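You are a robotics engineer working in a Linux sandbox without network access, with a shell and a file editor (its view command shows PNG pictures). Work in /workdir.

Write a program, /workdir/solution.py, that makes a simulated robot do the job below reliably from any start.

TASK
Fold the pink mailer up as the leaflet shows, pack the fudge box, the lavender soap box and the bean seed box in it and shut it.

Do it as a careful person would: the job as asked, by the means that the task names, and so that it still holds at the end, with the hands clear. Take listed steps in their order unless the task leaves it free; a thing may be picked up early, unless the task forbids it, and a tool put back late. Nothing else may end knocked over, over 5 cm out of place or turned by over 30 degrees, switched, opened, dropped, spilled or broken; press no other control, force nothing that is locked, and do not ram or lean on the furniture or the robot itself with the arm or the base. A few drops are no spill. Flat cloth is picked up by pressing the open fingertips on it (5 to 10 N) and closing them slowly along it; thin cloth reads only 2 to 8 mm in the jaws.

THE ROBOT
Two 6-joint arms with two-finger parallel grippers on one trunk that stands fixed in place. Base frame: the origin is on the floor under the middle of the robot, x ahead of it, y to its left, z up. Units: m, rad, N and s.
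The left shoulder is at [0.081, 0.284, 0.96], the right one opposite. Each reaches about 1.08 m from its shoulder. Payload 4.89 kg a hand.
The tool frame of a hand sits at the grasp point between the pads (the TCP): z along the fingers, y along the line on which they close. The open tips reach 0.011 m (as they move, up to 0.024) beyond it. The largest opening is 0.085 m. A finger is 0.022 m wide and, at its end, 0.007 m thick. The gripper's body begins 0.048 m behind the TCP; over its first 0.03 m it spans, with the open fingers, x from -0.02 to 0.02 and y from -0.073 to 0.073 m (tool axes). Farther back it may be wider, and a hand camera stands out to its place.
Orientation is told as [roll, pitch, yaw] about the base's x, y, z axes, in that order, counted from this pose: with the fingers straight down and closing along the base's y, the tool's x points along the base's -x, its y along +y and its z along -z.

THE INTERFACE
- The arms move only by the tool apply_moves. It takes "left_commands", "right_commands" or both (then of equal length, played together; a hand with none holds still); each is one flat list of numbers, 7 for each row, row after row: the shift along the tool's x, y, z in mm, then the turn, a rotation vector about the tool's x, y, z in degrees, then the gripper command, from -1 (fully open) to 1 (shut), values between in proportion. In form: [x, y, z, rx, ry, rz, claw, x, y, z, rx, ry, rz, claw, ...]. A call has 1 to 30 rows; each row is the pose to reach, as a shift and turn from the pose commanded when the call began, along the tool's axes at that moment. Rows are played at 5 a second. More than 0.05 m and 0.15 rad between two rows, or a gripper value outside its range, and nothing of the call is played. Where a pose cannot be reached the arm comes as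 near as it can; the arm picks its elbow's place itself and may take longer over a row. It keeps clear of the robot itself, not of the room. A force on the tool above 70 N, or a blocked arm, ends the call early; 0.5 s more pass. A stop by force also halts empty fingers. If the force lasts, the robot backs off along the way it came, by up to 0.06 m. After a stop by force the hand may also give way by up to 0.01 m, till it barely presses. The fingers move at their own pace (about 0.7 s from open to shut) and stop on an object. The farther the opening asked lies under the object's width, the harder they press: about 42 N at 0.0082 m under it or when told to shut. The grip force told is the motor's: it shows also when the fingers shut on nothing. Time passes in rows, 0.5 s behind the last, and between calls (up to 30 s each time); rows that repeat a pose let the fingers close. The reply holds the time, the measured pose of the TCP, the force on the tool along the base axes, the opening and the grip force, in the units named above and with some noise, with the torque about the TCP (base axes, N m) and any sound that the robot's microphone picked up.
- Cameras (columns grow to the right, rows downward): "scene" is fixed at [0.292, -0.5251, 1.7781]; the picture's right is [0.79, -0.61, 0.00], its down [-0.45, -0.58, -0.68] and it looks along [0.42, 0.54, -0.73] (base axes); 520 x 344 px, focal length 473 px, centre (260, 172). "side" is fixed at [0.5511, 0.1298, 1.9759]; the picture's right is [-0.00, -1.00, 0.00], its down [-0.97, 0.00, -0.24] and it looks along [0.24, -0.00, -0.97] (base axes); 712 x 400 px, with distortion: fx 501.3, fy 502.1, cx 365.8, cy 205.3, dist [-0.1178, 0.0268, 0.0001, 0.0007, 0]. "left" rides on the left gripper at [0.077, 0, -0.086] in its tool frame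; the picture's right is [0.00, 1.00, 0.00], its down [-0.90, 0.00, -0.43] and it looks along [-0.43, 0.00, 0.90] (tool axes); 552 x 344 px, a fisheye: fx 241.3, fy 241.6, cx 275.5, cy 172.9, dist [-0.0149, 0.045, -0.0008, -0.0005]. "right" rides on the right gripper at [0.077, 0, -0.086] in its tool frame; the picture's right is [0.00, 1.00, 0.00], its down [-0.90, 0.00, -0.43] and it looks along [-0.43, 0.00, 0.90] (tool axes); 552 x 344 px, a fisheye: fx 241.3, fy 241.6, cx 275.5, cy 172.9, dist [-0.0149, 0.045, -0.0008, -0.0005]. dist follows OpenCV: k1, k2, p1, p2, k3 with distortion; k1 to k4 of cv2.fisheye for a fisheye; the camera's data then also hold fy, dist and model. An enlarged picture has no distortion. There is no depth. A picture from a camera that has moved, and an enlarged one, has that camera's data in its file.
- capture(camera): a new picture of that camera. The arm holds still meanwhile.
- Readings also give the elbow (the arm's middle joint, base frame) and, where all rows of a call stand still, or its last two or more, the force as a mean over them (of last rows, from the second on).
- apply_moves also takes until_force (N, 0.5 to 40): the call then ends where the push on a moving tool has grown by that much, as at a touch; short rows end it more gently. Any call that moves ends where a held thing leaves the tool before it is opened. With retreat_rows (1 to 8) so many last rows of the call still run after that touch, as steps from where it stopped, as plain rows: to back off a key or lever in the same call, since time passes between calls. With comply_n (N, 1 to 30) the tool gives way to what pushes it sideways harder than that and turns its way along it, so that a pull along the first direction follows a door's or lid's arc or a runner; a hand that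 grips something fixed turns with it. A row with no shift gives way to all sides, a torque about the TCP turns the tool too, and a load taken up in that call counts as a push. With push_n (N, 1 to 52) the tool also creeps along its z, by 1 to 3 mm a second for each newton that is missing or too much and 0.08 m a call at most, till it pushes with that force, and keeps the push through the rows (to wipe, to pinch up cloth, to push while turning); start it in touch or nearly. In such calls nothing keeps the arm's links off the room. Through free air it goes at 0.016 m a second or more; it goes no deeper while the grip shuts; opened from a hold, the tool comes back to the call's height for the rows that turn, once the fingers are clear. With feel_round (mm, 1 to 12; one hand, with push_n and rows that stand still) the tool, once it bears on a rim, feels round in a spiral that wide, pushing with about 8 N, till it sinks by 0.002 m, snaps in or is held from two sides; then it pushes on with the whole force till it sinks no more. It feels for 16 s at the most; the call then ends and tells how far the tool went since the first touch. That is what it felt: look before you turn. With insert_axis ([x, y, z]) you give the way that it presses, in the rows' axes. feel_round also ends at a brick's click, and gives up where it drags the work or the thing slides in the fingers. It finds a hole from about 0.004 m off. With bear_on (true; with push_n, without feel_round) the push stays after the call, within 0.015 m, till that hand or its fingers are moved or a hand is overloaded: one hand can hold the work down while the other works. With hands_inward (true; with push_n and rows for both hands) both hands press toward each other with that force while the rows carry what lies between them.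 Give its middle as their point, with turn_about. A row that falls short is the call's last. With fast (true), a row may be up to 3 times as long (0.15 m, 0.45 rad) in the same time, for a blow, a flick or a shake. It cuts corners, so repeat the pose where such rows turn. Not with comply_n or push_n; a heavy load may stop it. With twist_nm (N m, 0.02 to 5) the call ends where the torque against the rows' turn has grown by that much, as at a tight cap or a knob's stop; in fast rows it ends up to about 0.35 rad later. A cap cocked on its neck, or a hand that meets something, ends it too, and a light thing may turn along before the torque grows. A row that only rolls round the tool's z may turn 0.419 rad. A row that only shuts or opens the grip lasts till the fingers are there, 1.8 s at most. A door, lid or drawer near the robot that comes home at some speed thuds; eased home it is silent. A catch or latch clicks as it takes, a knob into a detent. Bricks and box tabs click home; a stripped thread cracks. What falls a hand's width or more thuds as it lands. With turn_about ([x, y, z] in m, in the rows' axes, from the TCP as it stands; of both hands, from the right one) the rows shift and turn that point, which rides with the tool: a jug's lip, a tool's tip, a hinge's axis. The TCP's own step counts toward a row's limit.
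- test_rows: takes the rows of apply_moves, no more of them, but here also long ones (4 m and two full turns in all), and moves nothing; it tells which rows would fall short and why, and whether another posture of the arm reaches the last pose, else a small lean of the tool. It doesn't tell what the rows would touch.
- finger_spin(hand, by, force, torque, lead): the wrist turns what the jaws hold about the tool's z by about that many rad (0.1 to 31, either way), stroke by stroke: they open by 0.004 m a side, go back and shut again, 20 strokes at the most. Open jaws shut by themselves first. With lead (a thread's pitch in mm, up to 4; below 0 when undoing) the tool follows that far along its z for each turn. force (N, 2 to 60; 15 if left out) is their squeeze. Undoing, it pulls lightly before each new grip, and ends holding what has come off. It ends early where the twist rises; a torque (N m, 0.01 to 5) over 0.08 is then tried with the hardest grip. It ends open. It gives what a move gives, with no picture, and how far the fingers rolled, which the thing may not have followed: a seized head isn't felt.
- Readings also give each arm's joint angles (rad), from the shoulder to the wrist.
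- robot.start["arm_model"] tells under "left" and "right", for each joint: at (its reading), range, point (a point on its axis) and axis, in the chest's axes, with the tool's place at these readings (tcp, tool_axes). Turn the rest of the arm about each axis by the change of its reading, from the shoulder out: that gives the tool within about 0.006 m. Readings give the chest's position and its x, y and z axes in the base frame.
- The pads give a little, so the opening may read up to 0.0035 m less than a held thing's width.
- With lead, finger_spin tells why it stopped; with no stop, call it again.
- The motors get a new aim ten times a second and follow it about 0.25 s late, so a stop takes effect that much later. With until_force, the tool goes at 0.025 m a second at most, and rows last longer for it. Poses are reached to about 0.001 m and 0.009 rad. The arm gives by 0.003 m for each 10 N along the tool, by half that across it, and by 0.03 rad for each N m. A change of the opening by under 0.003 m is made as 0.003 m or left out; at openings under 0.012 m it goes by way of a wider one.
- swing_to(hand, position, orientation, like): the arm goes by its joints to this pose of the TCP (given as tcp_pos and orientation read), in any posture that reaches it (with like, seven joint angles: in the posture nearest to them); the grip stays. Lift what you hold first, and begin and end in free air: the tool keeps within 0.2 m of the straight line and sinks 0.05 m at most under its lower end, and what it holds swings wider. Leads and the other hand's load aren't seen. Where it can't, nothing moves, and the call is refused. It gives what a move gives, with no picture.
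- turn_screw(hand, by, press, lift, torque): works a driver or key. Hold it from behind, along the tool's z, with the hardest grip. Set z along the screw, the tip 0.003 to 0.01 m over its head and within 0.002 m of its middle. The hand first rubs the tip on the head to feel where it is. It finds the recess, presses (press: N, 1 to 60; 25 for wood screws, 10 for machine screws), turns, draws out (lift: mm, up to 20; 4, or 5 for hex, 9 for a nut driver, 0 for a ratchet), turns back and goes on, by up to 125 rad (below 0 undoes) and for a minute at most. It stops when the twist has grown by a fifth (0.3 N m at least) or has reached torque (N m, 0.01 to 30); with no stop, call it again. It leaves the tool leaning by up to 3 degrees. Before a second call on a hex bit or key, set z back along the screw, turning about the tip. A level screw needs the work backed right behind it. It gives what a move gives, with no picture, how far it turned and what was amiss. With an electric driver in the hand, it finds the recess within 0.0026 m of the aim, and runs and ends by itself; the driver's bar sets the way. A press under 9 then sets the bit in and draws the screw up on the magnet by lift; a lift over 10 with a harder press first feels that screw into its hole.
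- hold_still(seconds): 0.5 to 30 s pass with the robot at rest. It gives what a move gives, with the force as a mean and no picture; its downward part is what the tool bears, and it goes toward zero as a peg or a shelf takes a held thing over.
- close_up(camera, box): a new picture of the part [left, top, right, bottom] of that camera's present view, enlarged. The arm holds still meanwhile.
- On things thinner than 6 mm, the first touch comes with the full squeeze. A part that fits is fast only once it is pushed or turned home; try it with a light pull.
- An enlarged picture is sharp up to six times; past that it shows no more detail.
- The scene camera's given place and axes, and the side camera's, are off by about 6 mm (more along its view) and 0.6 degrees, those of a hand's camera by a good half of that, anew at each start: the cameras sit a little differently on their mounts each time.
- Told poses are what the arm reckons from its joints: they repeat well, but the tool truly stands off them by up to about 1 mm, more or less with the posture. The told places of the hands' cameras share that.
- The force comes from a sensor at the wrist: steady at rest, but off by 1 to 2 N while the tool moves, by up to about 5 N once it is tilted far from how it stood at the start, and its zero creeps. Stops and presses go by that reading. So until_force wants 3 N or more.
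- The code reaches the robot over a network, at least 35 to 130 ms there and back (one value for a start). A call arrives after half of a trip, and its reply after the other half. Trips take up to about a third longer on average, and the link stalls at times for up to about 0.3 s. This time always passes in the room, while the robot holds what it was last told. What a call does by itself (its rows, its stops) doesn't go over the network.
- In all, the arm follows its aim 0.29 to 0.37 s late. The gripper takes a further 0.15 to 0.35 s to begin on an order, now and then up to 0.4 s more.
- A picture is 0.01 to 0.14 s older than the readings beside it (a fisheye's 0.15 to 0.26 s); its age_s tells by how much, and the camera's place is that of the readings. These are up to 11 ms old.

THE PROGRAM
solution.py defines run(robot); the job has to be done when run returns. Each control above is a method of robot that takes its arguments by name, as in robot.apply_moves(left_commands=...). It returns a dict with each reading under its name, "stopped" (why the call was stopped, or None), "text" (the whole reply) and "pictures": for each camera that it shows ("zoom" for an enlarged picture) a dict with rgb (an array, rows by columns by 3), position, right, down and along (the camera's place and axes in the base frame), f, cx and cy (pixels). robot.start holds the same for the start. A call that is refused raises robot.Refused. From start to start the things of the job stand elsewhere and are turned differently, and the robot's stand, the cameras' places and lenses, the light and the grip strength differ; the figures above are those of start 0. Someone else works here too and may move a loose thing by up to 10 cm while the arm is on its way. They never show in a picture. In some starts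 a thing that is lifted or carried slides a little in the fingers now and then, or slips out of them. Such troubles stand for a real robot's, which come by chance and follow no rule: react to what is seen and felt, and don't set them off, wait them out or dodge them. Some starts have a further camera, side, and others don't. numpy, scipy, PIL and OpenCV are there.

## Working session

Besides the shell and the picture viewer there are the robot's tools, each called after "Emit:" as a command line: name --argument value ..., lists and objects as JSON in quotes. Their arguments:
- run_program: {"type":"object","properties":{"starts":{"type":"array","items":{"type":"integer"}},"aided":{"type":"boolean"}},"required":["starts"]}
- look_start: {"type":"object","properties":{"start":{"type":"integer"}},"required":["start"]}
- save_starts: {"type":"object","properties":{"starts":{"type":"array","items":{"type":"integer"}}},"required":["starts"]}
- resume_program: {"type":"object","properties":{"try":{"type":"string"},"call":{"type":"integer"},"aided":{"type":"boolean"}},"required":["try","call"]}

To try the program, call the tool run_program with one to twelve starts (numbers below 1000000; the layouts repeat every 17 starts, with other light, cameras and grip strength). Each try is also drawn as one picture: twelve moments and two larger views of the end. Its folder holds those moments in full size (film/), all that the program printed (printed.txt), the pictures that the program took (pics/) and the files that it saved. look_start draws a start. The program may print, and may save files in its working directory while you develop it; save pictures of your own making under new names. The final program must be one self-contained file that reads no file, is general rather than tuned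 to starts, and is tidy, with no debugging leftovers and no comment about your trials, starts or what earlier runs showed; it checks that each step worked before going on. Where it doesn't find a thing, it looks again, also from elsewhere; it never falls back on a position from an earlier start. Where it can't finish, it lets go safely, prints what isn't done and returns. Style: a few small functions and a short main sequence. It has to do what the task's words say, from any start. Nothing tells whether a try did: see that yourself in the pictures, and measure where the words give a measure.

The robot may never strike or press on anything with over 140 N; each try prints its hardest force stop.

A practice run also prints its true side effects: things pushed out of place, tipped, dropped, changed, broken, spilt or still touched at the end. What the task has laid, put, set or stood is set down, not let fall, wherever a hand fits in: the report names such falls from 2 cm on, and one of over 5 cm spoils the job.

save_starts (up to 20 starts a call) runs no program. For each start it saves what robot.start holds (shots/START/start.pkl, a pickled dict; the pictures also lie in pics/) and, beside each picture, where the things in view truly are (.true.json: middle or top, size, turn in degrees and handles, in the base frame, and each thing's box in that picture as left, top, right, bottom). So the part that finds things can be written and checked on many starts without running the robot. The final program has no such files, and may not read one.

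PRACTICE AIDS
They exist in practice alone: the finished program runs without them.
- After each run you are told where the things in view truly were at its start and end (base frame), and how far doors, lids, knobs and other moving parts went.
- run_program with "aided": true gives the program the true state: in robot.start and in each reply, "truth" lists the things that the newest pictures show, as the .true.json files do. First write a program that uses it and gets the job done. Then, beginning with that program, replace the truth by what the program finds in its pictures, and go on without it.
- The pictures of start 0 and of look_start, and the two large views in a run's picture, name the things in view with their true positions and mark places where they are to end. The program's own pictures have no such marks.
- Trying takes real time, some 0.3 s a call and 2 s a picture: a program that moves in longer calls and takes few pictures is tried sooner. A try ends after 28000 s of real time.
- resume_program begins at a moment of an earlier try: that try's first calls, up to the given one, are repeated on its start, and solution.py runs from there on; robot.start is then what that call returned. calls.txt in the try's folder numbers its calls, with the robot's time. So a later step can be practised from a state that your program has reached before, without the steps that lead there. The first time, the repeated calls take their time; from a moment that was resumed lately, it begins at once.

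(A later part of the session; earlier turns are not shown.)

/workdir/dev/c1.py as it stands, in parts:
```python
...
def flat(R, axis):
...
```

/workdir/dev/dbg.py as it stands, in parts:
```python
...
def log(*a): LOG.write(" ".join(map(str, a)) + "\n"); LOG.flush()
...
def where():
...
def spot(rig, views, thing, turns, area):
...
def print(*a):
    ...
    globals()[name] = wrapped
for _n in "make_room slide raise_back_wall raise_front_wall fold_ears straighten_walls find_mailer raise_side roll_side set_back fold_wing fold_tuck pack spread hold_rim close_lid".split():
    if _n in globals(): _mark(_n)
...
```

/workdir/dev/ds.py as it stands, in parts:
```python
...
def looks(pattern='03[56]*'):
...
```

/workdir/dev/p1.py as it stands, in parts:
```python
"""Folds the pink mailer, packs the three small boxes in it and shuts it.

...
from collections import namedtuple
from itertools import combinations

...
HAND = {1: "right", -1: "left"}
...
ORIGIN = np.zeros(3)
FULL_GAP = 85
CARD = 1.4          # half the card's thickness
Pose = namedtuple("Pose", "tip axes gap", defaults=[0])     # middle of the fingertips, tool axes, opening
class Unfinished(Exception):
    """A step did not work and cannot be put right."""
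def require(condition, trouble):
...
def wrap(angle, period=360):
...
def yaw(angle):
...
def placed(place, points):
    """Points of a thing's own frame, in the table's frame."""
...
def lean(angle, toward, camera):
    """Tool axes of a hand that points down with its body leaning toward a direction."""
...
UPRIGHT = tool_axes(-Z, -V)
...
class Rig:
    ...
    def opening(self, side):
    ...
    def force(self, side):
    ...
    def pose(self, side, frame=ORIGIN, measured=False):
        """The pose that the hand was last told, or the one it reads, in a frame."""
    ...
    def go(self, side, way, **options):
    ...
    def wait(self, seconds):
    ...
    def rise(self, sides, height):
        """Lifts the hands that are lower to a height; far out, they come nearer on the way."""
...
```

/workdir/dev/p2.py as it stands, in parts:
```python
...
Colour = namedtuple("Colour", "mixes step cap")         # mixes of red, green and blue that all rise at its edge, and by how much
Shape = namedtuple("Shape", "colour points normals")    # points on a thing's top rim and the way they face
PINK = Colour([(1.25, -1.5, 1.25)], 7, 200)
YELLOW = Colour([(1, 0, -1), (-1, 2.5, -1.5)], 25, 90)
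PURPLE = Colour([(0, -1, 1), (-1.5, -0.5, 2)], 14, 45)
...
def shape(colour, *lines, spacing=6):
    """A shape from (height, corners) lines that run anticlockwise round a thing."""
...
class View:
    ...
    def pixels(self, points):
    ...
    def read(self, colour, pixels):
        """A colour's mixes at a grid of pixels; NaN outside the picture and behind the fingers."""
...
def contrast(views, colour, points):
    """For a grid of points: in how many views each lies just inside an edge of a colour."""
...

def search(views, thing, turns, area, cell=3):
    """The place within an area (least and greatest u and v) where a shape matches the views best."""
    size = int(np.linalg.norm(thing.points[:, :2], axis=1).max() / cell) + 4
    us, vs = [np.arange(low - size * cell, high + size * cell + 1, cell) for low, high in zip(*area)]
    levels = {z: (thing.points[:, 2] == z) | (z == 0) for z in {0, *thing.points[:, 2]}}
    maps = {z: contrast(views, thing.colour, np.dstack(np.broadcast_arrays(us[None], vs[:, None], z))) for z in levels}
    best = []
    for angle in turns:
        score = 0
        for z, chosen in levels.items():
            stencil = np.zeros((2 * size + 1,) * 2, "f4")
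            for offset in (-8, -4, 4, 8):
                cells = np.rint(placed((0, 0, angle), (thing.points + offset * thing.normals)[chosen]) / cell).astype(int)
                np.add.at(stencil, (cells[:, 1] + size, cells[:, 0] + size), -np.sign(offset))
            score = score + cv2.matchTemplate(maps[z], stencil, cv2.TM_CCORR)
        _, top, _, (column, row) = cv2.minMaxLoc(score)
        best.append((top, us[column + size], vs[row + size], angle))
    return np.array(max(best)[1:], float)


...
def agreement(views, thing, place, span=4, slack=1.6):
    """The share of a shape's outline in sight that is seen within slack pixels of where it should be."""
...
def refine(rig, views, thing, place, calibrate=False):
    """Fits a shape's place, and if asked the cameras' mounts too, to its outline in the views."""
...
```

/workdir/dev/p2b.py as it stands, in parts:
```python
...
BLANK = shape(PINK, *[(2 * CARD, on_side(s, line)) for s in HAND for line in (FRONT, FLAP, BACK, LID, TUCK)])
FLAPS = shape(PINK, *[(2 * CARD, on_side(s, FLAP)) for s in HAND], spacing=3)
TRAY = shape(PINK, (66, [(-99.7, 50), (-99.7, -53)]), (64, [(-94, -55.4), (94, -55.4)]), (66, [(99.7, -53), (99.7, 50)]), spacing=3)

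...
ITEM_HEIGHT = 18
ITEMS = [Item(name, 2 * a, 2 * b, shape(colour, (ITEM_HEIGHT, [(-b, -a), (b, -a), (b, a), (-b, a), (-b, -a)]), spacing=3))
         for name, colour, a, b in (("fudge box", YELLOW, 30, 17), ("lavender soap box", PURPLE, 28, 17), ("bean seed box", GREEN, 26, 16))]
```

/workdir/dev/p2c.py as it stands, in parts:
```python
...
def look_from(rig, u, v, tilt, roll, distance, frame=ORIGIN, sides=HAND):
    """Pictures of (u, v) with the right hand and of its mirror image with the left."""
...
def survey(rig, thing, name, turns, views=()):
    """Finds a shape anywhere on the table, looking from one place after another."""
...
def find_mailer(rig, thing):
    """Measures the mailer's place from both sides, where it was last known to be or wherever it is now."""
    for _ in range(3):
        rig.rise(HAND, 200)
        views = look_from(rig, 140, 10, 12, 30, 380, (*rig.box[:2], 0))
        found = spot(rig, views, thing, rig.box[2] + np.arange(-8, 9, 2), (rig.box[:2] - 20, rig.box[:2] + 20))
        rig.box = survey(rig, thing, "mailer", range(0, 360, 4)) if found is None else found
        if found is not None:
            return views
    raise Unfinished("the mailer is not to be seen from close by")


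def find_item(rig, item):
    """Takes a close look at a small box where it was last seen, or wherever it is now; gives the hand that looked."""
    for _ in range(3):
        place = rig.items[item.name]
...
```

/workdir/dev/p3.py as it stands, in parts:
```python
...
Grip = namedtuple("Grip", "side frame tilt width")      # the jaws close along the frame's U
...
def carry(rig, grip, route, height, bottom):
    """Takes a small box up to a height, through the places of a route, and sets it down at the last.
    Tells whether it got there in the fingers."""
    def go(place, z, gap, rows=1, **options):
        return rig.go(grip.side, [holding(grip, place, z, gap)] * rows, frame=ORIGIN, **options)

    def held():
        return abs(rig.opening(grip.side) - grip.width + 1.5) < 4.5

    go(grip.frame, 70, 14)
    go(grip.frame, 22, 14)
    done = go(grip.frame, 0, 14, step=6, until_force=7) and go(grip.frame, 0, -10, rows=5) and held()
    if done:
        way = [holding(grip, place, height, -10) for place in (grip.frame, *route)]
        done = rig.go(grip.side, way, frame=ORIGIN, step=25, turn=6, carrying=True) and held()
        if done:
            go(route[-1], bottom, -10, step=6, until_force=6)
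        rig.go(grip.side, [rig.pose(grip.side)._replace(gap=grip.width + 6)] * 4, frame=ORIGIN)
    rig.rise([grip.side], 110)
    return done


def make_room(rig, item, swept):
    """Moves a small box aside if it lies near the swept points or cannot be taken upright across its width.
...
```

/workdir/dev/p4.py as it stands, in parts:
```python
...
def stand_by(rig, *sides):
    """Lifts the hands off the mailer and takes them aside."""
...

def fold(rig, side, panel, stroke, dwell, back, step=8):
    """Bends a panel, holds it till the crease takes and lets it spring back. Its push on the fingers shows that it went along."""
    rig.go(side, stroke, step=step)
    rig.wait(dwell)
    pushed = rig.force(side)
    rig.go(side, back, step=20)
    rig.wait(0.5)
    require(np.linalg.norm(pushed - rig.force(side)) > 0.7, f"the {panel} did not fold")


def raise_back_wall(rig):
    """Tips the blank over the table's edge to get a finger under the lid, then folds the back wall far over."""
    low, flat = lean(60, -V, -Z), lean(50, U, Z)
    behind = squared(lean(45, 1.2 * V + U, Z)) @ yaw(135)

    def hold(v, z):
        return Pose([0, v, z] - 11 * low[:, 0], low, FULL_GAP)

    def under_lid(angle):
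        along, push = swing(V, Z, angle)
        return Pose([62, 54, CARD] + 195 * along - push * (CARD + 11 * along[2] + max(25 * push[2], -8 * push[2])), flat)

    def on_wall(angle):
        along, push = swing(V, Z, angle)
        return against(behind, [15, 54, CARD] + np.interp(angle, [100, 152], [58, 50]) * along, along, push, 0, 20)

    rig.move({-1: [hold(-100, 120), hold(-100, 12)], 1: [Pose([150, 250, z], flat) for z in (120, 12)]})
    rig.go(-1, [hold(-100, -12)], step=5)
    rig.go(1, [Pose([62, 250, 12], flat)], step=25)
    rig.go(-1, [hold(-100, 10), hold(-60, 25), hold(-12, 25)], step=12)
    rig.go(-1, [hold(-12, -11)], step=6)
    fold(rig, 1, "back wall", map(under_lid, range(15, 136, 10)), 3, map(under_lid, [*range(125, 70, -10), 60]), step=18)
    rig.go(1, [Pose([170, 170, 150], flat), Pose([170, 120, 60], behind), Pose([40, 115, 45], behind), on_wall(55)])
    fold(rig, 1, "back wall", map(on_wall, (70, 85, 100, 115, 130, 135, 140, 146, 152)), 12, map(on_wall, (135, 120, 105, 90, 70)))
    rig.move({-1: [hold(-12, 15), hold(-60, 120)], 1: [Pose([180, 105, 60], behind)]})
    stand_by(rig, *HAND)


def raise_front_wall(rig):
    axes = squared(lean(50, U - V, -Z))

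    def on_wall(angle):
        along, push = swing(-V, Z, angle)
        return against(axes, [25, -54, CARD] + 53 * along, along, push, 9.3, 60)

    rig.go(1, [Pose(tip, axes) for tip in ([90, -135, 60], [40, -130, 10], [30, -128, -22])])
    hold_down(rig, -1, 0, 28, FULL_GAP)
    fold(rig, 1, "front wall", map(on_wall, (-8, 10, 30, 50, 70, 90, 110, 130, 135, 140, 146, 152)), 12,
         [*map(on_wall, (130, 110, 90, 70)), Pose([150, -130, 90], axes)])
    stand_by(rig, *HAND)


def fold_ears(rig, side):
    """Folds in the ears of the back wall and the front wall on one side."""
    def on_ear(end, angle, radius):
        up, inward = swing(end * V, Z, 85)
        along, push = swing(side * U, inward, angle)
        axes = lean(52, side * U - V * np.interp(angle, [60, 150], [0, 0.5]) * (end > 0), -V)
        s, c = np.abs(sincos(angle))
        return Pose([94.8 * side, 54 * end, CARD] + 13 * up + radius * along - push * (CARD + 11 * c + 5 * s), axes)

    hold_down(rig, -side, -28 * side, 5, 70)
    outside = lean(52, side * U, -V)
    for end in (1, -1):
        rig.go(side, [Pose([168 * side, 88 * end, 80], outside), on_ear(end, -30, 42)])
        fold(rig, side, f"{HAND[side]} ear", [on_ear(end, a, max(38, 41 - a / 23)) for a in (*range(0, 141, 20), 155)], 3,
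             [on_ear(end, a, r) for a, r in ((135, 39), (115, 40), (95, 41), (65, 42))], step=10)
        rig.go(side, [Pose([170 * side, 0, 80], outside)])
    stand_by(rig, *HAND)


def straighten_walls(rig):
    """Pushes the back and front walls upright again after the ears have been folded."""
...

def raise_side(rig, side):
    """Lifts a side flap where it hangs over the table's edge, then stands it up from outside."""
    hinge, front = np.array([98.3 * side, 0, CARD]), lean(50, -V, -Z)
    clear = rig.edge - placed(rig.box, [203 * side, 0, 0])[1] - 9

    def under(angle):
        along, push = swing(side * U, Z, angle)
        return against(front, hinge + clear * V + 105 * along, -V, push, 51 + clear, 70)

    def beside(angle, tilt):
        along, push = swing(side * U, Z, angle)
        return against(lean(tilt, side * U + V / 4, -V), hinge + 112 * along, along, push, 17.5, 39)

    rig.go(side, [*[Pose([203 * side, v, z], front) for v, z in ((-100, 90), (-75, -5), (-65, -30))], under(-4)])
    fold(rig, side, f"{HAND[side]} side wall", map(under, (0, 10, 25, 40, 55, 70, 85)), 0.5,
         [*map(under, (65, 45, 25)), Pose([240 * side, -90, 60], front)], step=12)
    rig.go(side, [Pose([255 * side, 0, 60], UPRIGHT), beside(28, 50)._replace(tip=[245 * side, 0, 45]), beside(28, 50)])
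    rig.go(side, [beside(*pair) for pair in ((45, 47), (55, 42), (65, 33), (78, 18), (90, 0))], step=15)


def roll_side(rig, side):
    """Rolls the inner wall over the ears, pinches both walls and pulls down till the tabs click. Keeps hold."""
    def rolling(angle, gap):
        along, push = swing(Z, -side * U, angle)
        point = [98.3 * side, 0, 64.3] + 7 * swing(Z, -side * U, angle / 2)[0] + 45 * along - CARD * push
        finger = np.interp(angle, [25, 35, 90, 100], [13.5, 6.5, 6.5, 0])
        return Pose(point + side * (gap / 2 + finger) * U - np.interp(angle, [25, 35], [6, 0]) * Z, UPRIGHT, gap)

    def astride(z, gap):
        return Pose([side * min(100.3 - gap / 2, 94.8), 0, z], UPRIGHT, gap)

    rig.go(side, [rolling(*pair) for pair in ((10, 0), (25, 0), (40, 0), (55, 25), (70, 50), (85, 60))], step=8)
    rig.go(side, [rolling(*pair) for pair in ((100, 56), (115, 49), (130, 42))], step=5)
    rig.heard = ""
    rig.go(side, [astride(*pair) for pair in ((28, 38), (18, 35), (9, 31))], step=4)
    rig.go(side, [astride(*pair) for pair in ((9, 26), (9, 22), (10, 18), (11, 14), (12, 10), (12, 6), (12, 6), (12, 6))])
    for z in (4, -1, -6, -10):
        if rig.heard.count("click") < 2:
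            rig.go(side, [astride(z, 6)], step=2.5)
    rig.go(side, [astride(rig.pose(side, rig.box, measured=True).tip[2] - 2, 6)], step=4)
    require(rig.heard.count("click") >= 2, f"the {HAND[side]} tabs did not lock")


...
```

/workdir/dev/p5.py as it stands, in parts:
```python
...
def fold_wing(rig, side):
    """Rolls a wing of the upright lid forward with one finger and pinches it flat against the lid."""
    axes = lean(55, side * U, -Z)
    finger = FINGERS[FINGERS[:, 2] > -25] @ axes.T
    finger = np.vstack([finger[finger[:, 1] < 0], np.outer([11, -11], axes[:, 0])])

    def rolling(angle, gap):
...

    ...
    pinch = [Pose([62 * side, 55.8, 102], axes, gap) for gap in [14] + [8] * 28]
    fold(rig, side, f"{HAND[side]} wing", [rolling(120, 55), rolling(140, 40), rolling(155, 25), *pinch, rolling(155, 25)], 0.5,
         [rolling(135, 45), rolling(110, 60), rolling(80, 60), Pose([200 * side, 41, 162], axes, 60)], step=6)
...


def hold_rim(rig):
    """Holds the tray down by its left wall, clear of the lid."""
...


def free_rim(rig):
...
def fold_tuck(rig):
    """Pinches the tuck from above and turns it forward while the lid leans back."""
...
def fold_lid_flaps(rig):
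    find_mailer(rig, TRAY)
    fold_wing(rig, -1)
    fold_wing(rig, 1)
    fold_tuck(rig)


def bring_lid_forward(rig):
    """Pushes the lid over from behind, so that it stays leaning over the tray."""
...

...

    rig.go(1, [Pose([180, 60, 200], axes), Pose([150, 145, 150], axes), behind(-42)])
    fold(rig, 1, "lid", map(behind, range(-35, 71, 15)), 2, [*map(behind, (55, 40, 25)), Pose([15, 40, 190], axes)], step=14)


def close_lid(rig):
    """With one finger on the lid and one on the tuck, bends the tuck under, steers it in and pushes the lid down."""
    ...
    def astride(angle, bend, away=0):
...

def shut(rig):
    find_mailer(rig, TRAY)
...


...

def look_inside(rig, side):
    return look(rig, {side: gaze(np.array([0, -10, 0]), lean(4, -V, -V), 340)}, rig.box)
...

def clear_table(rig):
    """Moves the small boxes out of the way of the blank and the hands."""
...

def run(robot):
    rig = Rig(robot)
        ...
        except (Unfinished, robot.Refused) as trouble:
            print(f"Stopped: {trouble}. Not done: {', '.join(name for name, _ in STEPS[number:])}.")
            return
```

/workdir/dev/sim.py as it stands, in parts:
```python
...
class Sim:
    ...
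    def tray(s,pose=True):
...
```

```bash
cd /workdir; sed -i "s/,'rg':.*'mid'/,'z60':Colour([(1,-2,1)],7,60),'mid'/" /tmp/w1.py; (python3 /tmp/w1.py FLAPS > /tmp/o1 &  python3 /tmp/w1.py BLANK > /tmp/o2; wait); cat /tmp/o1; echo; awk 'NR%2' /tmp/o2
```

```text
5 10 0  | 0.94 -0.3 -1.2 | 0.90 -0.3 -1.2 | 0.88 -0.0 -1.2 | 0.90 -0.3 -1.2 | 0.90 -0.0 -1.3
5 10 0  | 0.98 -0.9 -0.8 | 0.97 -0.8 -0.8 | 0.94 -0.6 -0.7 | 0.97 -0.8 -0.8 | 0.97 -0.6 -1.0
5 15 0  | 0.94 -1.2 -1.0 | 0.89 -1.1 -1.1 | 0.83 -0.8 -0.6 | 0.89 -1.1 -1.0 | 0.88 -0.8 -0.7
5 15 0  | 0.98 -1.2 -0.3 | 0.94 -1.3 -0.5 | 0.87 -0.9  0.1 | 0.95 -1.2 -0.4 | 0.90 -0.8  0.0
5 17 0  | 0.95  0.6  0.6 | 0.90  0.6  0.6 | 0.85  0.8  0.8 | 0.90  0.6  0.6 | 0.88  0.8  0.6
5 17 0  | 0.98  0.5  0.5 | 0.95  0.5  0.5 | 0.91  0.7  0.6 | 0.95  0.5  0.5 | 0.95  0.7  0.5
5 8 0  | 0.81  0.8 -0.1 | 0.69  0.5 -0.1 | 0.66 -0.2 -0.2 | 0.69  0.5 -0.1 | 0.73  0.3 -0.2
5 8 0  | 0.99 -0.1 -0.5 | 0.78  0.0 -0.7 | 0.78 -0.9 -0.7 | 0.79  0.0 -0.7 | 0.88 -0.6 -0.7
6 18 0  | 0.95 -1.4 -1.4 | 0.94 -1.3 -1.4 | 0.83 -1.2 -1.3 | 0.94 -1.3 -1.3 | 0.85 -1.3 -1.3
6 20 0  | 0.94 -0.1 -0.6 | 0.88 -0.1 -0.7 | 0.82 -0.1 -0.5 | 0.88 -0.1 -0.7 | 0.85 -0.1 -0.6
6 20 0  | 0.99  0.1 -1.2 | 0.94  0.1 -1.2 | 0.88  0.1 -1.0 | 0.94  0.1 -1.2 | 0.90  0.2 -1.2
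6 21 0  | 0.71  1.2 -1.1 | 0.67  0.7 -1.2 | 0.64  0.3 -1.0 | 0.67  0.7 -1.2 | 0.70  0.4 -0.8
6 21 0  | 0.74  0.1 -0.9 | 0.72 -0.2 -1.0 | 0.70 -0.6 -0.9 | 0.72 -0.2 -1.0 | 0.75 -0.5 -0.8
6 22 0  | 0.94  0.1 -0.7 | 0.91  0.2 -0.8 | 0.85  0.2 -0.8 | 0.91  0.2 -0.8 | 0.90  0.1 -0.9
6 23 0  | 0.93 -0.8 -1.1 | 0.88 -0.8 -1.0 | 0.85 -0.7 -0.8 | 0.88 -0.8 -1.0 | 0.87 -0.7 -1.0
6 23 0  | 0.97 -0.6 -0.8 | 0.94 -0.5 -0.7 | 0.90 -0.5 -0.5 | 0.94 -0.5 -0.7 | 0.92 -0.5 -0.7
6 24 0  | 0.94 -0.1 -0.6 | 0.88  0.0 -0.6 | 0.85 -0.0 -0.2 | 0.88  0.0 -0.6 | 0.91 -0.1 -0.5
6 24 0  | 0.97 -0.1 -0.5 | 0.95  0.0 -0.4 | 0.92  0.0 -0.1 | 0.95  0.0 -0.4 | 0.96  0.0 -0.4
6 26 0  | 0.96 -0.1 -0.5 | 0.92  0.1 -0.5 | 0.84  0.0 -0.4 | 0.92  0.0 -0.5 | 0.88  0.0 -0.5
6 28 0  | 0.95 -0.3 -0.8 | 0.91 -0.2 -0.8 | 0.82 -0.1 -0.8 | 0.91 -0.2 -0.8 | 0.86 -0.1 -0.8
6 29 0  | 0.94  0.3 -1.1 | 0.89  0.4 -1.1 | 0.84  0.4 -0.9 | 0.89  0.4 -1.1 | 0.84  0.4 -1.1
6 29 0  | 0.98  0.4 -1.2 | 0.94  0.4 -1.2 | 0.88  0.5 -0.9 | 0.94  0.5 -1.2 | 0.89  0.5 -1.1

5 10 0  | 1.00 -0.6 -0.5 | 0.98 -0.8 -0.8 | 0.94 -0.6 -0.6 | 0.98 -0.8 -0.8 | 0.99 -0.6 -0.5
5 15 0  | 1.00  0.4 -0.4 | 0.99  0.2 -0.6 | 0.92  0.2 -0.2 | 0.99  0.2 -0.6 | 0.97  0.3 -0.3
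5 15 0  | 0.99 -0.2 -0.0 | 0.92 -0.1 -0.3 | 0.80 -0.2  0.4 | 0.92 -0.2 -0.2 | 0.94 -0.1  0.4
5 17 0  | 1.00  1.3  0.2 | 0.99  1.3  0.2 | 0.95  1.4  0.4 | 0.99  1.3  0.2 | 0.98  1.4  0.3
5 8 0  | 0.87  1.4 -0.3 | 0.85  1.2 -0.5 | 0.82  0.6 -0.8 | 0.85  1.2 -0.5 | 0.86  0.8 -0.7
5 8 0  | 0.99  0.7  0.1 | 0.86  0.7 -0.0 | 0.82 -0.4 -0.0 | 0.86  0.6 -0.0 | 0.91 -0.0 -0.1
6 18 0  | 1.00 -1.5 -0.9 | 1.00 -1.4 -1.1 | 0.89 -1.3 -0.9 | 1.00 -1.4 -1.1 | 0.96 -1.4 -1.0
6 18 0  | 1.00 -0.6 -1.3 | 1.00 -0.5 -1.3 | 0.88 -0.4 -1.0 | 1.00 -0.5 -1.3 | 0.92 -0.5 -1.2
6 19 0  | 1.00  0.9 -1.2 | 0.99  0.9 -1.3 | 0.92  1.1 -1.0 | 0.99  0.9 -1.2 | 0.95  1.1 -1.0
6 20 0  | 1.00  0.4 -1.3 | 0.99  0.6 -1.2 | 0.85  0.5 -0.8 | 0.99  0.6 -1.2 | 0.93  0.5 -1.2
6 20 0  | 1.00  0.7 -0.4 | 0.97  0.7 -0.4 | 0.90  0.7 -0.1 | 0.97  0.7 -0.4 | 0.94  0.7 -0.3
6 21 0  | 0.91  1.2 -0.1 | 0.83  1.3 -0.3 | 0.79  1.2  0.0 | 0.83  1.3 -0.3 | 0.84  1.2 -0.1
6 22 0  | 1.00 -0.2 -0.1 | 0.98 -0.2 -0.2 | 0.92 -0.2  0.1 | 0.98 -0.2 -0.2 | 0.96 -0.2 -0.0
6 23 0  | 1.00 -0.5 -0.4 | 0.98 -0.4 -0.5 | 0.94 -0.4 -0.3 | 0.98 -0.4 -0.5 | 0.97 -0.4 -0.4
6 24 0  | 1.00  0.1 -0.5 | 0.98  0.1 -0.6 | 0.95  0.1 -0.2 | 0.98  0.1 -0.6 | 0.98  0.1 -0.4
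6 26 0  | 1.00  0.7 -1.5 | 1.00  0.8 -1.6 | 0.90  0.8 -1.3 | 1.00  0.8 -1.5 | 0.96  0.8 -1.5
6 28 0  | 0.99  0.2 -1.2 | 0.99  0.2 -1.3 | 0.93  0.2 -1.0 | 0.99  0.2 -1.3 | 0.96  0.2 -1.1
6 29 0  | 1.00 -0.3 -1.5 | 0.95 -0.3 -1.6 | 0.85 -0.3 -1.1 | 0.94 -0.3 -1.6 | 0.93 -0.3 -1.3
```

```bash
cd /workdir; cp -r dev dev_v1; python3 - <<'E'
def sub(p,*pairs):
    s=open(p).read()
    for a,b in zip(pairs[::2],pairs[1::2]):
        assert s.count(a)==1,(p,a,s.count(a)); s=s.replace(a,b)
    open(p,'w').write(s)
sub('dev/p2.py',
'PINK = Colour([(1.25, -1.5, 1.25)], 7, 200)\n','PINK = Colour([(1.25, -1.5, 1.25)], 7, 200)            # the flat card, also where sunlight bleaches it\nMAROON = Colour([(1, -2, 1)], 7, 30)                    # the card whichever way it faces\n',
'''def search(views, thing, turns, area, cell=3):
    """The place within an area (least and greatest u and v) where a shape matches the views best."""
    size = int(np.linalg.norm(thing.points[:, :2], axis=1).max() / cell) + 4
    us, vs = [np.arange(low - size * cell, high + size * cell + 1, cell) for low, high in zip(*area)]
''','''def patch(views, colour, area, height):
    """The middle of the strongest patch of a colour within an area (least and greatest u and v), or None."""
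    us, vs = [np.arange(low, high, 3) for low, high in zip(*area)]
    seen = contrast(views, colour, np.dstack(np.broadcast_arrays(us[None], vs[:, None], height)))
    _, top, _, (column, row) = cv2.minMaxLoc(cv2.GaussianBlur(seen, (0, 0), 4, borderType=cv2.BORDER_CONSTANT))
    return np.array([us[column], vs[row]]) if top > 0.4 else None


def search(views, thing, turns, area, cell=3):
    """The place within an area where a shape matches the views best."""
    size = int(np.linalg.norm(thing.points[:, :2], axis=1).max() / cell) + 4
    us, vs = [np.arange(low - size * cell, high + size * cell + 1, cell) for low, high in zip(*area)]
''')
sub('dev/p2b.py','TRAY = shape(PINK, (66, [(-99.7, 50), (-99.7, -53)]), (64, [(-94, -55.4), (94, -55.4)])','TRAY = shape(MAROON, (66, [(-99.7, 50), (-99.7, -53)]), (64, [(-94, -56.7), (94, -56.7)])')
sub('dev/p2c.py',
'''        views = look_from(rig, 140, 10, 12, 30, 380, (*rig.box[:2], 0))
        found = spot(rig, views, thing, rig.box[2] + np.arange(-8, 9, 2), (rig.box[:2] - 20, rig.box[:2] + 20))
        rig.box = survey(rig, thing, "mailer", range(0, 360, 4)) if found is None else found
        if found is not None:
            return views
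    raise Unfinished("the mailer is not to be seen from close by")
''','''        views = look_from(rig, *((140, 10, 12) if thing is BLANK else (105, 55, 0)), 30, 380, (*rig.box[:2], 0))
        found = spot(rig, views, thing, rig.box[2] + np.arange(-8, 9, 2), (rig.box[:2] - 20, rig.box[:2] + 20))
        rig.box = survey(rig, thing, "mailer", range(0, 360, 4)) if found is None else found
        if found is not None:
            return views
    raise Unfinished("the mailer is not to be seen from close by")


def sticks_out(rig, view, point):
    """Whether card is seen at a point of the mailer (u counts toward the camera's side) and not a little further out."""
    points = point + np.array([[(u * np.sign(point[0]), v, 0) for v in (-5, 0, 5)] for u in (0, 40)])
    near, far = view.read(MAROON, view.pixels(placed(rig.box, points * [view.side, 1, 1])))[0]
    return np.max(near - far) > 18
''')
sub('dev/p4.py',
'''def fold(rig, side, panel, stroke, dwell, back, step=8):
    """Bends a panel, holds it till the crease takes and lets it spring back. Its push on the fingers shows that it went along."""
    rig.go(side, stroke, step=step)
    rig.wait(dwell)
    pushed = rig.force(side)
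    rig.go(side, back, step=20)
    rig.wait(0.5)
    require(np.linalg.norm(pushed - rig.force(side)) > 0.7, f"the {panel} did not fold")
''','''def measure(rig, thing):
    """Measures the mailer's place and takes the hands aside again; gives the views."""
    views = find_mailer(rig, thing)
    stand_by(rig, *HAND)
    return views


def make_sure(rig, step, thing, points, panels):
    """Does a step, and again if card is still seen at points that its panels should have left."""
    for _ in range(3):
        step(rig)
        if not any(sticks_out(rig, view, point) for view in measure(rig, thing) for point in points):
            return
    raise Unfinished(f"the {panels} would not stay folded")


def fold(rig, side, stroke, dwell, back, step=8):
    """Bends a panel too far, holds it till the crease takes and lets it spring back."""
    rig.go(side, stroke, step=step)
    rig.wait(dwell)
    rig.go(side, back, step=20)
''',
'fold(rig, 1, "back wall", map(under_lid','fold(rig, 1, map(under_lid',
'fold(rig, 1, "back wall", map(on_wall','fold(rig, 1, map(on_wall',
'fold(rig, 1, "front wall", map','fold(rig, 1, map',
'fold(rig, side, f"{HAND[side]} ear", ','fold(rig, side, ',
'fold(rig, side, f"{HAND[side]} side wall", ','fold(rig, side, ',
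'def fold_ears(rig, side):','def fold_ear_pair(rig, side):',
'''def raise_side(rig, side):''','''def fold_ears(rig):
    fold_ear_pair(rig, -1)
    fold_ear_pair(rig, 1)
    straighten_walls(rig)


def raise_side(rig, side):''',
'''    rig.go(side, [astride(*pair) for pair in ((28, 38), (18, 35), (9, 31))], step=4)
    rig.go(side, [astride(*pair) for pair in ((9, 26), (9, 22), (10, 18), (11, 14), (12, 10), (12, 6), (12, 6), (12, 6))])
    for z in (4, -1, -6, -10):
        if rig.heard.count("click") < 2:
            rig.go(side, [astride(z, 6)], step=2.5)
    rig.go(side, [astride(rig.pose(side, rig.box, measured=True).tip[2] - 2, 6)], step=4)
    require(rig.heard.count("click") >= 2, f"the {HAND[side]} tabs did not lock")
''','''    for _ in range(3):
        rig.go(side, [astride(*pair) for pair in ((28, 38), (18, 35), (9, 31))], step=4)
        rig.go(side, [astride(*pair) for pair in ((9, 26), (9, 22), (10, 18), (11, 14), (12, 10), (12, 6), (12, 6), (12, 6))])
        for z in (4, -1, -6, -10):
            if rig.heard.count("click") < 2:
                rig.go(side, [astride(z, 6)], step=2.5)
        height = rig.pose(side, rig.box, measured=True).tip[2]
        rig.go(side, [astride(height - 2, 6)], step=4)
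        if rig.heard.count("click") >= 2:
            return
        rig.go(side, [astride(max(height, 4), gap) for gap in (6, 14, 22, 31, 31)])
    raise Unfinished(f"the {HAND[side]} tabs did not lock")
''',
'''    raise_back_wall(rig)
    raise_front_wall(rig)
    find_mailer(rig, FLAPS)
    fold_ears(rig, -1)
    fold_ears(rig, 1)
    straighten_walls(rig)
    find_mailer(rig, FLAPS)
''','''    make_sure(rig, raise_back_wall, FLAPS, [(115, 175, 0)], "back wall")
    make_sure(rig, raise_front_wall, FLAPS, [(125, -95, 0)], "front wall")
    make_sure(rig, fold_ears, FLAPS, [(128, 63, 35), (128, -63, 35)], "ears")
''')
sub('dev/p3.py',
'''    go(grip.frame, 70, 14)
    go(grip.frame, 22, 14)
    done = go(grip.frame, 0, 14, step=6''','''    go(grip.frame, 70, 11)
    go(grip.frame, 22, 11)
    done = go(grip.frame, 0, 11, step=6''')
s=open('dev/p5.py').read()
a=s.index('def shut(rig):'); b=s.index('def clear_table')
s=s[:a]+'''def lower_lid(rig):
    hold_rim(rig)
    bring_lid_forward(rig)
    close_lid(rig)
    free_rim(rig)


def shut(rig):
    make_sure(rig, lower_lid, TRAY, [(-80, -40, 104), (62, -77, 35)], "lid and its tuck")


# ---------------------------------------------------------------- packing

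def by_tray(rig, item):
    """Looks for a small box in and beside the tray. Gives its u and v in the mailer's frame, or None,
    and its place on the table if it lies flat."""
    views = measure(rig, TRAY)
    middle = patch(views, item.shape.colour, (rig.box[:2] - (200, 70), rig.box[:2] + (200, 70)), ITEM_HEIGHT)
    if middle is None:
        return None, None
    place = spot(rig, views, item.shape, range(0, 180, 10), (middle - 20, middle + 20))
    return ((middle if place is None else place[:2]) - rig.box[:2]) @ yaw(rig.box[2])[:2, :2], place


def draw(rig, point, goal):
    """Presses the fingertips on a small box that has fallen by a wall, and draws it away to a goal."""
    side, away = (1 if value > 0 else -1 for value in (point[0], goal[0] - point[0]))
    axes = lean(16, away * U, -V)
    start = np.array([point[0], np.clip(point[1], -28, 0), 0])
    shift = np.r_[goal - point, 0]
    rig.go(side, [Pose(start + z * Z, axes) for z in (115, 70)])
    if not rig.go(side, [Pose(start + 12 * Z, axes)], step=5, until_force=4):
        tip = rig.pose(side, rig.box, measured=True).tip - 2.5 * Z
        rig.go(side, [Pose(tip, axes), Pose(tip + shift, axes)], step=6)
    stand_by(rig, side)


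def pack(rig, item, u):
    """Sets a small box down in the tray, lengthwise from front to back; takes it up again if it falls on the way."""
    def at(*points):
        return [(*placed(rig.box, [*point, 0])[:2], rig.box[2]) for point in points]

    slot, set_down = np.array([u, -3]), False
    for _ in range(14):
        point, place = by_tray(rig, item)
        if point is None:
            grip = make_room(rig, item, placed(rig.box, TRAY.points))
            stand_by(rig, -grip.side)
            set_down = carry(rig, grip, at((230 * grip.side, -20), (u, -20), slot), 76, 2 * CARD)
        elif abs(point[0]) > 95:
            goal = np.array([225 * np.sign(point[0]), 0])
            draw(rig, point, goal)
            rig.items[item.name] = np.array(*at(goal))
        elif place is None or np.any(abs(point - slot) > (7, 12)):
            draw(rig, point, slot)
        elif not set_down and abs(turn := wrap(place[2] - rig.box[2], 180)) < 30:
            set_down = carry(rig, Grip(1, (*place[:2], rig.box[2] + turn), 0, item.width), at(slot), 8, 2 * CARD)
        else:
            rig.items[item.name] = place
            return
    raise Unfinished(f"the {item.name} could not be packed")


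def spread(rig):
    """Opens the fingers between two packed boxes to make room for the third."""
    rig.go(1, [Pose([0, -20, 115], UPRIGHT), Pose([0, -3, 30], UPRIGHT)])
    if rig.go(1, [Pose([0, -3, 7], UPRIGHT)], step=5, until_force=6):
        rig.go(1, [Pose([0, -3, 7], UPRIGHT, gap) for gap in (*range(0, 49, 4), 48, 48, 48, 40, 40)])
    stand_by(rig, 1)


def pack_all(rig):
    pack(rig, ITEMS[0], -34)
    pack(rig, ITEMS[1], 34)
    spread(rig)
    pack(rig, ITEMS[2], 0)


'''+s[b:]
a=s.index('def run(robot)')
s=s[:a]+'''def let_go(rig):
    """Sets down whatever a hand still carries, opens the fingers a little and lifts the hands clear."""
    for side in HAND:
        with suppress(Unfinished, rig.robot.Refused):
            (u, v, _), axes, gap = rig.pose(side)
            if rig.opening(side) > gap + 6 > 20 and np.linalg.norm(rig.force(side)) < 8:
                rig.go(side, [Pose([u, v, 5], axes, gap)], frame=ORIGIN, step=6, until_force=6)
            rig.go(side, [rig.pose(side)._replace(gap=min(rig.opening(side) + 8, FULL_GAP))] * 4, frame=ORIGIN)
    for side in HAND:
        with suppress(Unfinished, rig.robot.Refused):
            rig.rise([side], 260)


'''+s[a:].replace('''            print(f"Stopped''','''            let_go(rig)
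            print(f"Stopped''')
open('dev/p5.py','w').write(s)
sub('dev/p5.py',
'fold(rig, side, f"{HAND[side]} wing", ','fold(rig, side, ',
'fold(rig, 1, "lid", ','fold(rig, 1, ',
'''def hold_rim(rig):''','''def fold_wings(rig):
    fold_wing(rig, -1)
    fold_wing(rig, 1)


def hold_rim(rig):''',
'''    find_mailer(rig, TRAY)
    fold_wing(rig, -1)
    fold_wing(rig, 1)
    fold_tuck(rig)''','''    measure(rig, TRAY)
    make_sure(rig, fold_wings, TRAY, [(122, 58, 122)], "wings")
    fold_tuck(rig)''')
sub('dev/p1.py','from itertools','from contextlib import suppress\nfrom itertools')
s=open('dev/dbg.py').read()
s=s.replace('fold_ears straighten','fold_ears fold_ear_pair fold_wings lower_lid draw straighten')
s+='''
PROBES = dict(bw=(115,175,0), fw=(125,-95,0), be=(128,63,35), fe=(128,-63,35), wing=(122,58,122), lid=(-80,-40,104), tuck=(62,-77,35))
_measure = measure
def measure(rig, thing):
    views = _measure(rig, thing); t = ""
    for n, point in PROBES.items():
        points = point + np.array([[(u * np.sign(point[0]), v, 0) for v in (-5, 0, 5)] for u in (0, 40)])
        t += f" {n}=" + "/".join(f"{np.max(-np.diff(v.read(MAROON, v.pixels(placed(rig.box, points * [v.side, 1, 1])))[0], axis=0)):.0f}" for v in views)
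    log("   PROBE", where(), t); return views
'''
open('dev/dbg.py','w').write(s)
E
python3 --version; dev/all; cat dev/kin.py | head -70; python3 dev/kin.py 570 620 2>&1 | tail -20
```

```text
Python 3.13.15
"""kinematic dry run of the program's steps"""
import sys,os; sys.path.insert(0,'/workdir/dev'); os.chdir('/tmp')
from sim import *
np.set_printoptions(precision=0,suppress=True,linewidth=200)
S=Sim((700,0),-90,570); Q0=dict(S.q)
def load(*extra):
    N={}; [exec(compile(open(f'/workdir/dev/{f}.py').read(),f,'exec'),N) for f in('p1','p2','p2b','p2c','p3','p4','p5')+extra]; return N
def who():
    f=sys._getframe(2); out=[]
    while f:
        if f.f_code.co_filename[:1]=='p' and f.f_code.co_filename!='p1' and f.f_code.co_name[0]!='<': out.append(f'{f.f_code.co_name}:{f.f_lineno}')
        f=f.f_back
    return '<'.join(out[:2])
class Ideal:
    class Refused(Exception): pass
    def __init__(s,verbose=False):
        S.q=dict(Q0); s.p={};s.R={}; s.g={h:1 for h in S.q}; s.k=0; s.verbose=verbose; s.t=0
        for h in S.q: s.p[h],s.R[h]=S.fk(h,S.q[h])[:2]
        s.start=s.reply()
    def reply(s):
        r={'stopped':None,'text':'heard: click, click','time':0,'pictures':{}}; s.k+=1
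        for h in s.p:
            r[h+'_tcp_pos']=s.p[h]; r[h+'_orientation']=Rot.from_matrix(s.R[h]@DOWN).as_euler('xyz'); r[h+'_contact_force']=np.array([0,0,s.k%3*1.]); r[h+'_opening']=max(0.003,(1-s.g[h])/2*.085)
        return r
    def apply_moves(s,**k):
        p0,R0=dict(s.p),dict(s.R); C={h:np.reshape(k[h+'_commands'],(-1,7)) for h in s.p if h+'_commands' in k}; notes={}; n=len(list(C.values())[0]); s.t+=0.2*n+0.7
        def note(key,v):
            notes[key]=min(notes.get(key,9e9),v)
        for i in range(n):
            for h in C:
                r=C[h][i]; s.p[h],s.R[h],s.g[h]=p0[h]+R0[h]@r[:3]/1000,R0[h]@Rot.from_rotvec(np.radians(r[3:6])).as_matrix(),r[6]; S.ik(h,s.p[h],s.R[h])
                P=S.fk(h,S.q[h])[2]; d=np.linalg.norm(P[2]-P[1]),np.linalg.norm(P[3]-P[2]); q=S.q[h]
                bend=abs(np.degrees(q[3]))
                if bend<32: note(h+' elbow',bend)
                if h=='right':
                    for t in np.linspace(0,1,8):
                        x=P[2]+(P[3]-P[2])*t; gap=np.linalg.norm([max(x[0]-0.45,0),max(x[1]+0.555,0),max(x[2]-1.0,0.93-x[2],0)])-0.06
                        if gap<0.03: note('sill',gap*1000)
            Ls=[]
            for h in('left','right'):
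                p,R,Pt,A=S.fk(h,S.q[h]); z=R[:,2]
                segs=[(Pt[2],Pt[3],0.05),(Pt[3]+(Pt[3]-Pt[4])*0.1,Pt[4],0.045),(Pt[4],p-z*0.242,0.045),(p-z*0.27,p-z*0.11,0.041),(p-z*0.1+R[:,0]*0.08,p-z*0.1-R[:,0]*0.04,0.022),(p-z*.08+R[:,1]*0.05,p-z*.08-R[:,1]*0.05,0.02)]
                Ls.append(np.array([np.r_[a+(b-a)*t,r] for a,b,r in segs for t in np.linspace(0,1,12)]))
            gap=(np.linalg.norm(Ls[0][:,None,:3]-Ls[1][None,:,:3],axis=2)-Ls[0][:,None,3]-Ls[1][None,:,3]).min()
            if gap<0.025: note('arms',gap*1000)
        rep=S.report()
        if notes or rep: print(who(),{k:int(v) for k,v in notes.items()},rep)
        return s.reply()
    def hold_still(s,seconds): s.t+=seconds; return s.reply()
    def capture(s,camera): return {'pictures':{camera:None}}
def blind(N):
    N['View']=lambda *a:None
    N['spot']=lambda rig,views,thing,turns,area:([rig.items[i.name] for i in N['ITEMS'] if i.shape is thing]+[rig.box])[0]
if __name__=='__main__':
  for edge in map(int,sys.argv[1:]):
    N=load(); blind(N); print('edge',edge); I=Ideal(); r=N['Rig'](I); r.box=np.array([-15,edge+28,0.]); r.edge=edge
    for st in N['SURVEY'][::-1]: r.rise(N['HAND'],260); N['look_from'](r,*st)
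    N['find_mailer'](r,None); N['fold_tray'](r); N['fold_lid_flaps'](r); N['shut'](r); print(I.t,I.k)
edge 570
Traceback (most recent call last):
  File "/workdir/dev/kin.py", line 58, in <module>
    N['find_mailer'](r,None); N['fold_tray'](r); N['fold_lid_flaps'](r); N['shut'](r); print(I.t,I.k)
                              ~~~~~~~~~~~~~~^^^
  File "p4", line 203, in fold_tray
  File "p4", line 51, in make_sure
  File "p4", line 51, in <genexpr>
  File "p2c", line 67, in sticks_out
AttributeError: 'NoneType' object has no attribute 'read'
```

```bash
cd /workdir; sed -i "s/    N\['View'\]=lambda \*a:None/    N['View']=lambda *a:None; N['sticks_out']=lambda *a:False/" dev/kin.py; sed -i "s/N\['find_mailer'\](r,None)/N['find_mailer'](r,N['BLANK'])/" dev/kin.py; python3 dev/kin.py 570 620 2>&1 | tail -20
cat > /tmp/w2.py <<'E'
import sys; sys.path.insert(0,'/workdir/dev')
from ds import *
import ds
def top(views,colour,area,h):
    us, vs = [np.arange(low, high, 3) for low, high in zip(*area)]
    seen = contrast(views, colour, np.dstack(np.broadcast_arrays(us[None], vs[:, None], h)))
    _, top, _, (column, row) = cv2.minMaxLoc(cv2.GaussianBlur(seen, (0, 0), 4, borderType=cv2.BORDER_CONSTANT)); return top,np.array([us[column], vs[row]])
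for c in looks(sys.argv[1]):
    a=c['ang']
    if 'ROW' not in a or a.get('L',0)>50 or len(c['files'])<2 or 'find_mailer' not in c['who'].split('<')[0]: continue
    rig,V_=views(c); t=c['truth']['pink mailer']; s=''
    if np.abs(rig.box-t)[:2].max()>30: continue
    for it in ITEMS:
        tp=c['truth'][it.name]; near=np.all(abs(tp-t)[:2]<(200,70))
        v,m=top(V_,it.shape.colour,(t[:2]-(200,70),t[:2]+(200,70)),18)
        s+=f" | {'IN ' if near else 'out'} {v:.2f}"
        if near:
            p=refine(rig,V_,it.shape,search(V_,it.shape,range(0,180,10),(m-20,m+20))); e=p-tp; e[2]=wrap(e[2],180)
            s+=f" {(m-tp[:2]).round()} {agreement(V_,it.shape,p):.2f} {e}"
    print(c['run'][2:].replace('_start',' '),s)
E
python3 /tmp/w2.py '03[56]*'
```

```text
edge 570
fold:58<raise_front_wall:100 {'arms': 13} 
fold_ear_pair:120<fold_ears:140 {'sill': 25} 
fold_ear_pair:117<fold_ears:140 {'sill': 20} 
fold_ear_pair:120<fold_ears:140 {'sill': 25} 
raise_side:160<fold_tray:207 {'sill': 16} 
421.6 173
edge 620
raise_back_wall:85<make_sure:50 {'right elbow': 23} 
fold:58<raise_back_wall:86 {'right elbow': 31} 
fold:58<raise_front_wall:100 {'arms': 13} 
fold_ear_pair:117<fold_ears:140 {'sill': 22} 
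close_lid:99<lower_lid:113 {'right elbow': 25} 
421.40000000000003 173
5 15  | out 0.00 | out 0.00 | out 0.00
5 15  | out 0.00 | out 0.00 | out 0.00
5 15  | IN  1.68 [ 0. -1.] 0.64 [0.8 0.6 1. ] | IN  1.50 [-2. -2.] 0.66 [0.  0.9 0. ] | IN  1.66 [-1. -2.] 0.74 [ 0.2  1.2 -1. ]
6 20  | out 0.00 | out 0.00 | out 0.00
6 20  | out 0.00 | out 0.01 | out 0.00
6 20  | IN  1.70 [0. 1.] 0.62 [2.8 1.7 0. ] | IN  1.73 [-1. -1.] 0.66 [-1.7  0.9  0.8] | IN  1.64 [-1.  0.] 0.66 [0.1 1.2 0.3]
6 21  | out 0.00 | out 0.08 | out 0.00
6 21  | out 0.00 | out 0.07 | out 0.00
6 21  | IN  1.69 [2. 1.] 0.65 [1.1 1.  0.3] | IN  1.74 [-2. -1.] 0.68 [ 2.   1.3 -0.1] | IN  1.65 [ 2. -1.] 0.70 [ 1.1  1.7 -0.4]
6 21  | IN  1.76 [-1.  1.] 0.80 [-1.   2.6  0.2] | IN  0.83 [ 1. -1.] 0.40 [ 1.5  2.9 -0.3] | IN  1.65 [ 2. -1.] 0.69 [ 1.4  1.9 -0.7]
6 21  | IN  1.77 [-1.  1.] 0.77 [-1.2  2.7 -0.1] | IN  0.82 [ 1. -1.] 0.39 [1.3 3.9 0. ] | IN  1.67 [ 2. -1.] 0.65 [ 1.1  1.7 -0.5]
6 23  | out 0.00 | out 0.00 | out 0.00
6 23  | out 0.00 | out 0.00 | out 0.00
6 23  | IN  1.65 [ 1. -1.] 0.44 [ 3.9  1.7 -0.9] | IN  1.73 [-1.  0.] 0.62 [-3.8  1.7  0.5] | IN  1.64 [ 0. -2.] 0.81 [1.6 1.2 0.8]
6 24  | out 0.00 | out 0.01 | out 0.00
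6 24  | out 0.00 | out 0.01 | out 0.00
6 24  | IN  1.70 [2. 0.] 0.64 [1.6 1.2 0.6] | IN  1.74 [-2. -1.] 0.78 [-1.9  1.7 -0. ] | IN  1.61 [ 1. -1.] 0.76 [ 0.8  2.1 -1.4]
6 29  | out 0.00 | out 0.02 | out 0.00
6 29  | out 0.00 | out 0.03 | out 0.00
6 29  | IN  1.70 [1. 1.] 0.64 [0.9 0.4 0.9] | IN  1.69 [ 0. -2.] 0.68 [-2.2  0.4  1.2] | IN  1.67 [ 0. -4.] 0.76 [-1.2  0.   0.2]
```

```bash
cd /workdir; cat > /tmp/w3.py <<'E'
import sys; sys.path.insert(0,'/workdir/dev')
from ds import *
for c in looks(sys.argv[1]):
    a=c['ang']
    if 'ROW' not in a or a.get('L',0)>50 or not any(k in c['who'].split('<')[0]+c['line'].split()[1] for k in('find_mailer','look_inside')): continue
    rig,V_=views(c); t=c['truth']['pink mailer']; s=''
    if np.abs(rig.box-t)[:2].max()>30: continue
    for it in ITEMS:
        tp=c['truth'][it.name]; near=np.all(abs(tp-t)[:2]<(200,70))
        if near:
            m=patch(V_,it.shape.colour,(t[:2]-(200,70),t[:2]+(200,70)),18)
            sh=it.shape._replace(points=it.shape.points+2.8*Z)
            p=refine(rig,V_,sh,search(V_,sh,range(0,180,10),(m-20,m+20))); e=p-tp; e[2]=wrap(e[2],180)
            s+=f" | {agreement(V_,sh,p):.2f} {agreement(V_,sh,p,4,2.6):.2f} {e}"
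    if s: print(c['run'][2:].replace('_start',' '),len(V_),s)
E
python3 /tmp/w3.py '03[56]*'
```

```text
5 15 1  | 1.00 1.00 [ 1.1  0.8 -0.5]
5 15 1  | 1.00 1.00 [-1.   1.  -0.1] | 0.90 0.90 [-1.6  0.1  0.1]
5 15 1  | 1.00 1.00 [-1.9 -0.3  0.1] | 0.98 0.98 [-1.5  0.3 -0.3] | 1.00 1.00 [-1.9  0.2 -0. ]
5 15 2  | 0.64 0.65 [-0.4 -0.1  0.8] | 0.81 0.83 [-1.8  0.2 -0.5] | 0.70 0.98 [0.1 0.6 0.1]
6 20 1  | 1.00 1.00 [ 0.6 -0.  -0.6]
6 20 1  | 1.00 1.00 [-0.8  0.2 -0.6] | 1.00 1.00 [-0.9  0.5 -0.5]
6 20 1  | 1.00 1.00 [-1.4  1.1 -0.1] | 1.00 1.00 [-0.4  0.1  0.3] | 1.00 1.00 [-1.4  0.9  0.6]
6 20 2  | 0.62 0.65 [0.3 0.8 0.1] | 0.80 0.81 [-0.9  0.4  0.9] | 0.69 0.90 [ 0.4  0.7 -0.3]
6 21 1  | 1.00 1.00 [ 1.3 -0.1 -0.9]
6 21 1  | 1.00 1.00 [ 0.   0.4 -0.6] | 1.00 1.00 [-0.2  0.7  0.5]
6 21 1  | 1.00 1.00 [ 0.   0.3 -0.3] | 1.00 1.00 [0.2 0.4 0.3] | 1.00 1.00 [0.7 0.8 0.2]
6 21 2  | 0.65 0.66 [0.9 0.6 0.3] | 0.82 0.84 [ 0.8  0.7 -0.7] | 0.71 0.99 [ 2.1  1.1 -0.4]
6 21 2  | 0.70 0.81 [-0.4  2.2  0.2] | 0.41 0.50 [ 1.6 -0.9  0. ] | 0.67 0.67 [ 1.8  1.3 -0.8]
6 21 2  | 0.69 0.81 [-0.6  2.2  0. ] | 0.39 0.48 [ 1.4  3.9 -0. ] | 0.64 0.64 [ 1.5  1.  -0.7]
6 23 1  | 1.00 1.00 [-0.2  0.6  0.2]
6 23 1  | 0.95 1.00 [-1.   1.5 -0.4] | 1.00 1.00 [-1.   1.4  0.1]
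6 23 1  | 1.00 1.00 [-1.2  0.8  0.7] | 1.00 1.00 [-0.4  1.1  1. ] | 1.00 1.00 [-0.5  1.   0.2]
6 23 2  | 0.57 0.63 [0.2 0.3 0.4] | 0.80 0.90 [-2.4  1.3  0.5] | 0.78 0.92 [0.4 0.6 0.6]
6 24 1  | 1.00 1.00 [ 0.9  0.6 -0.1]
6 24 1  | 1.00 1.00 [-0.6  0.3 -0.5] | 1.00 1.00 [-0.6  0.5  0. ]
6 24 1  | 1.00 1.00 [-1.6  0.4 -0.3] | 1.00 1.00 [-0.9  0.3 -0.5] | 1.00 1.00 [-1.4  0.4 -0.8]
6 24 2  | 0.64 0.65 [0.5 0.6 0.2] | 0.82 0.92 [-1.5  1.1 -0.3] | 0.75 0.96 [ 0.7  1.6 -0.7]
6 29 1  | 1.00 1.00 [-0.   0.3 -0. ]
6 29 1  | 1.00 1.00 [-0.9  0.2  0. ] | 0.98 0.98 [-0.4  0.3  0.6]
6 29 1  | 1.00 1.00 [-1.3 -0.2 -0.1] | 0.98 0.98 [-0.5 -0.2  0. ] | 1.00 1.00 [-1.  -0.4 -0.2]
6 29 2  | 0.65 0.68 [ 0.  -0.3  1.2] | 0.78 0.91 [-1.6 -0.3  1.3] | 0.79 0.98 [-0.2 -0.5  0.1]
```

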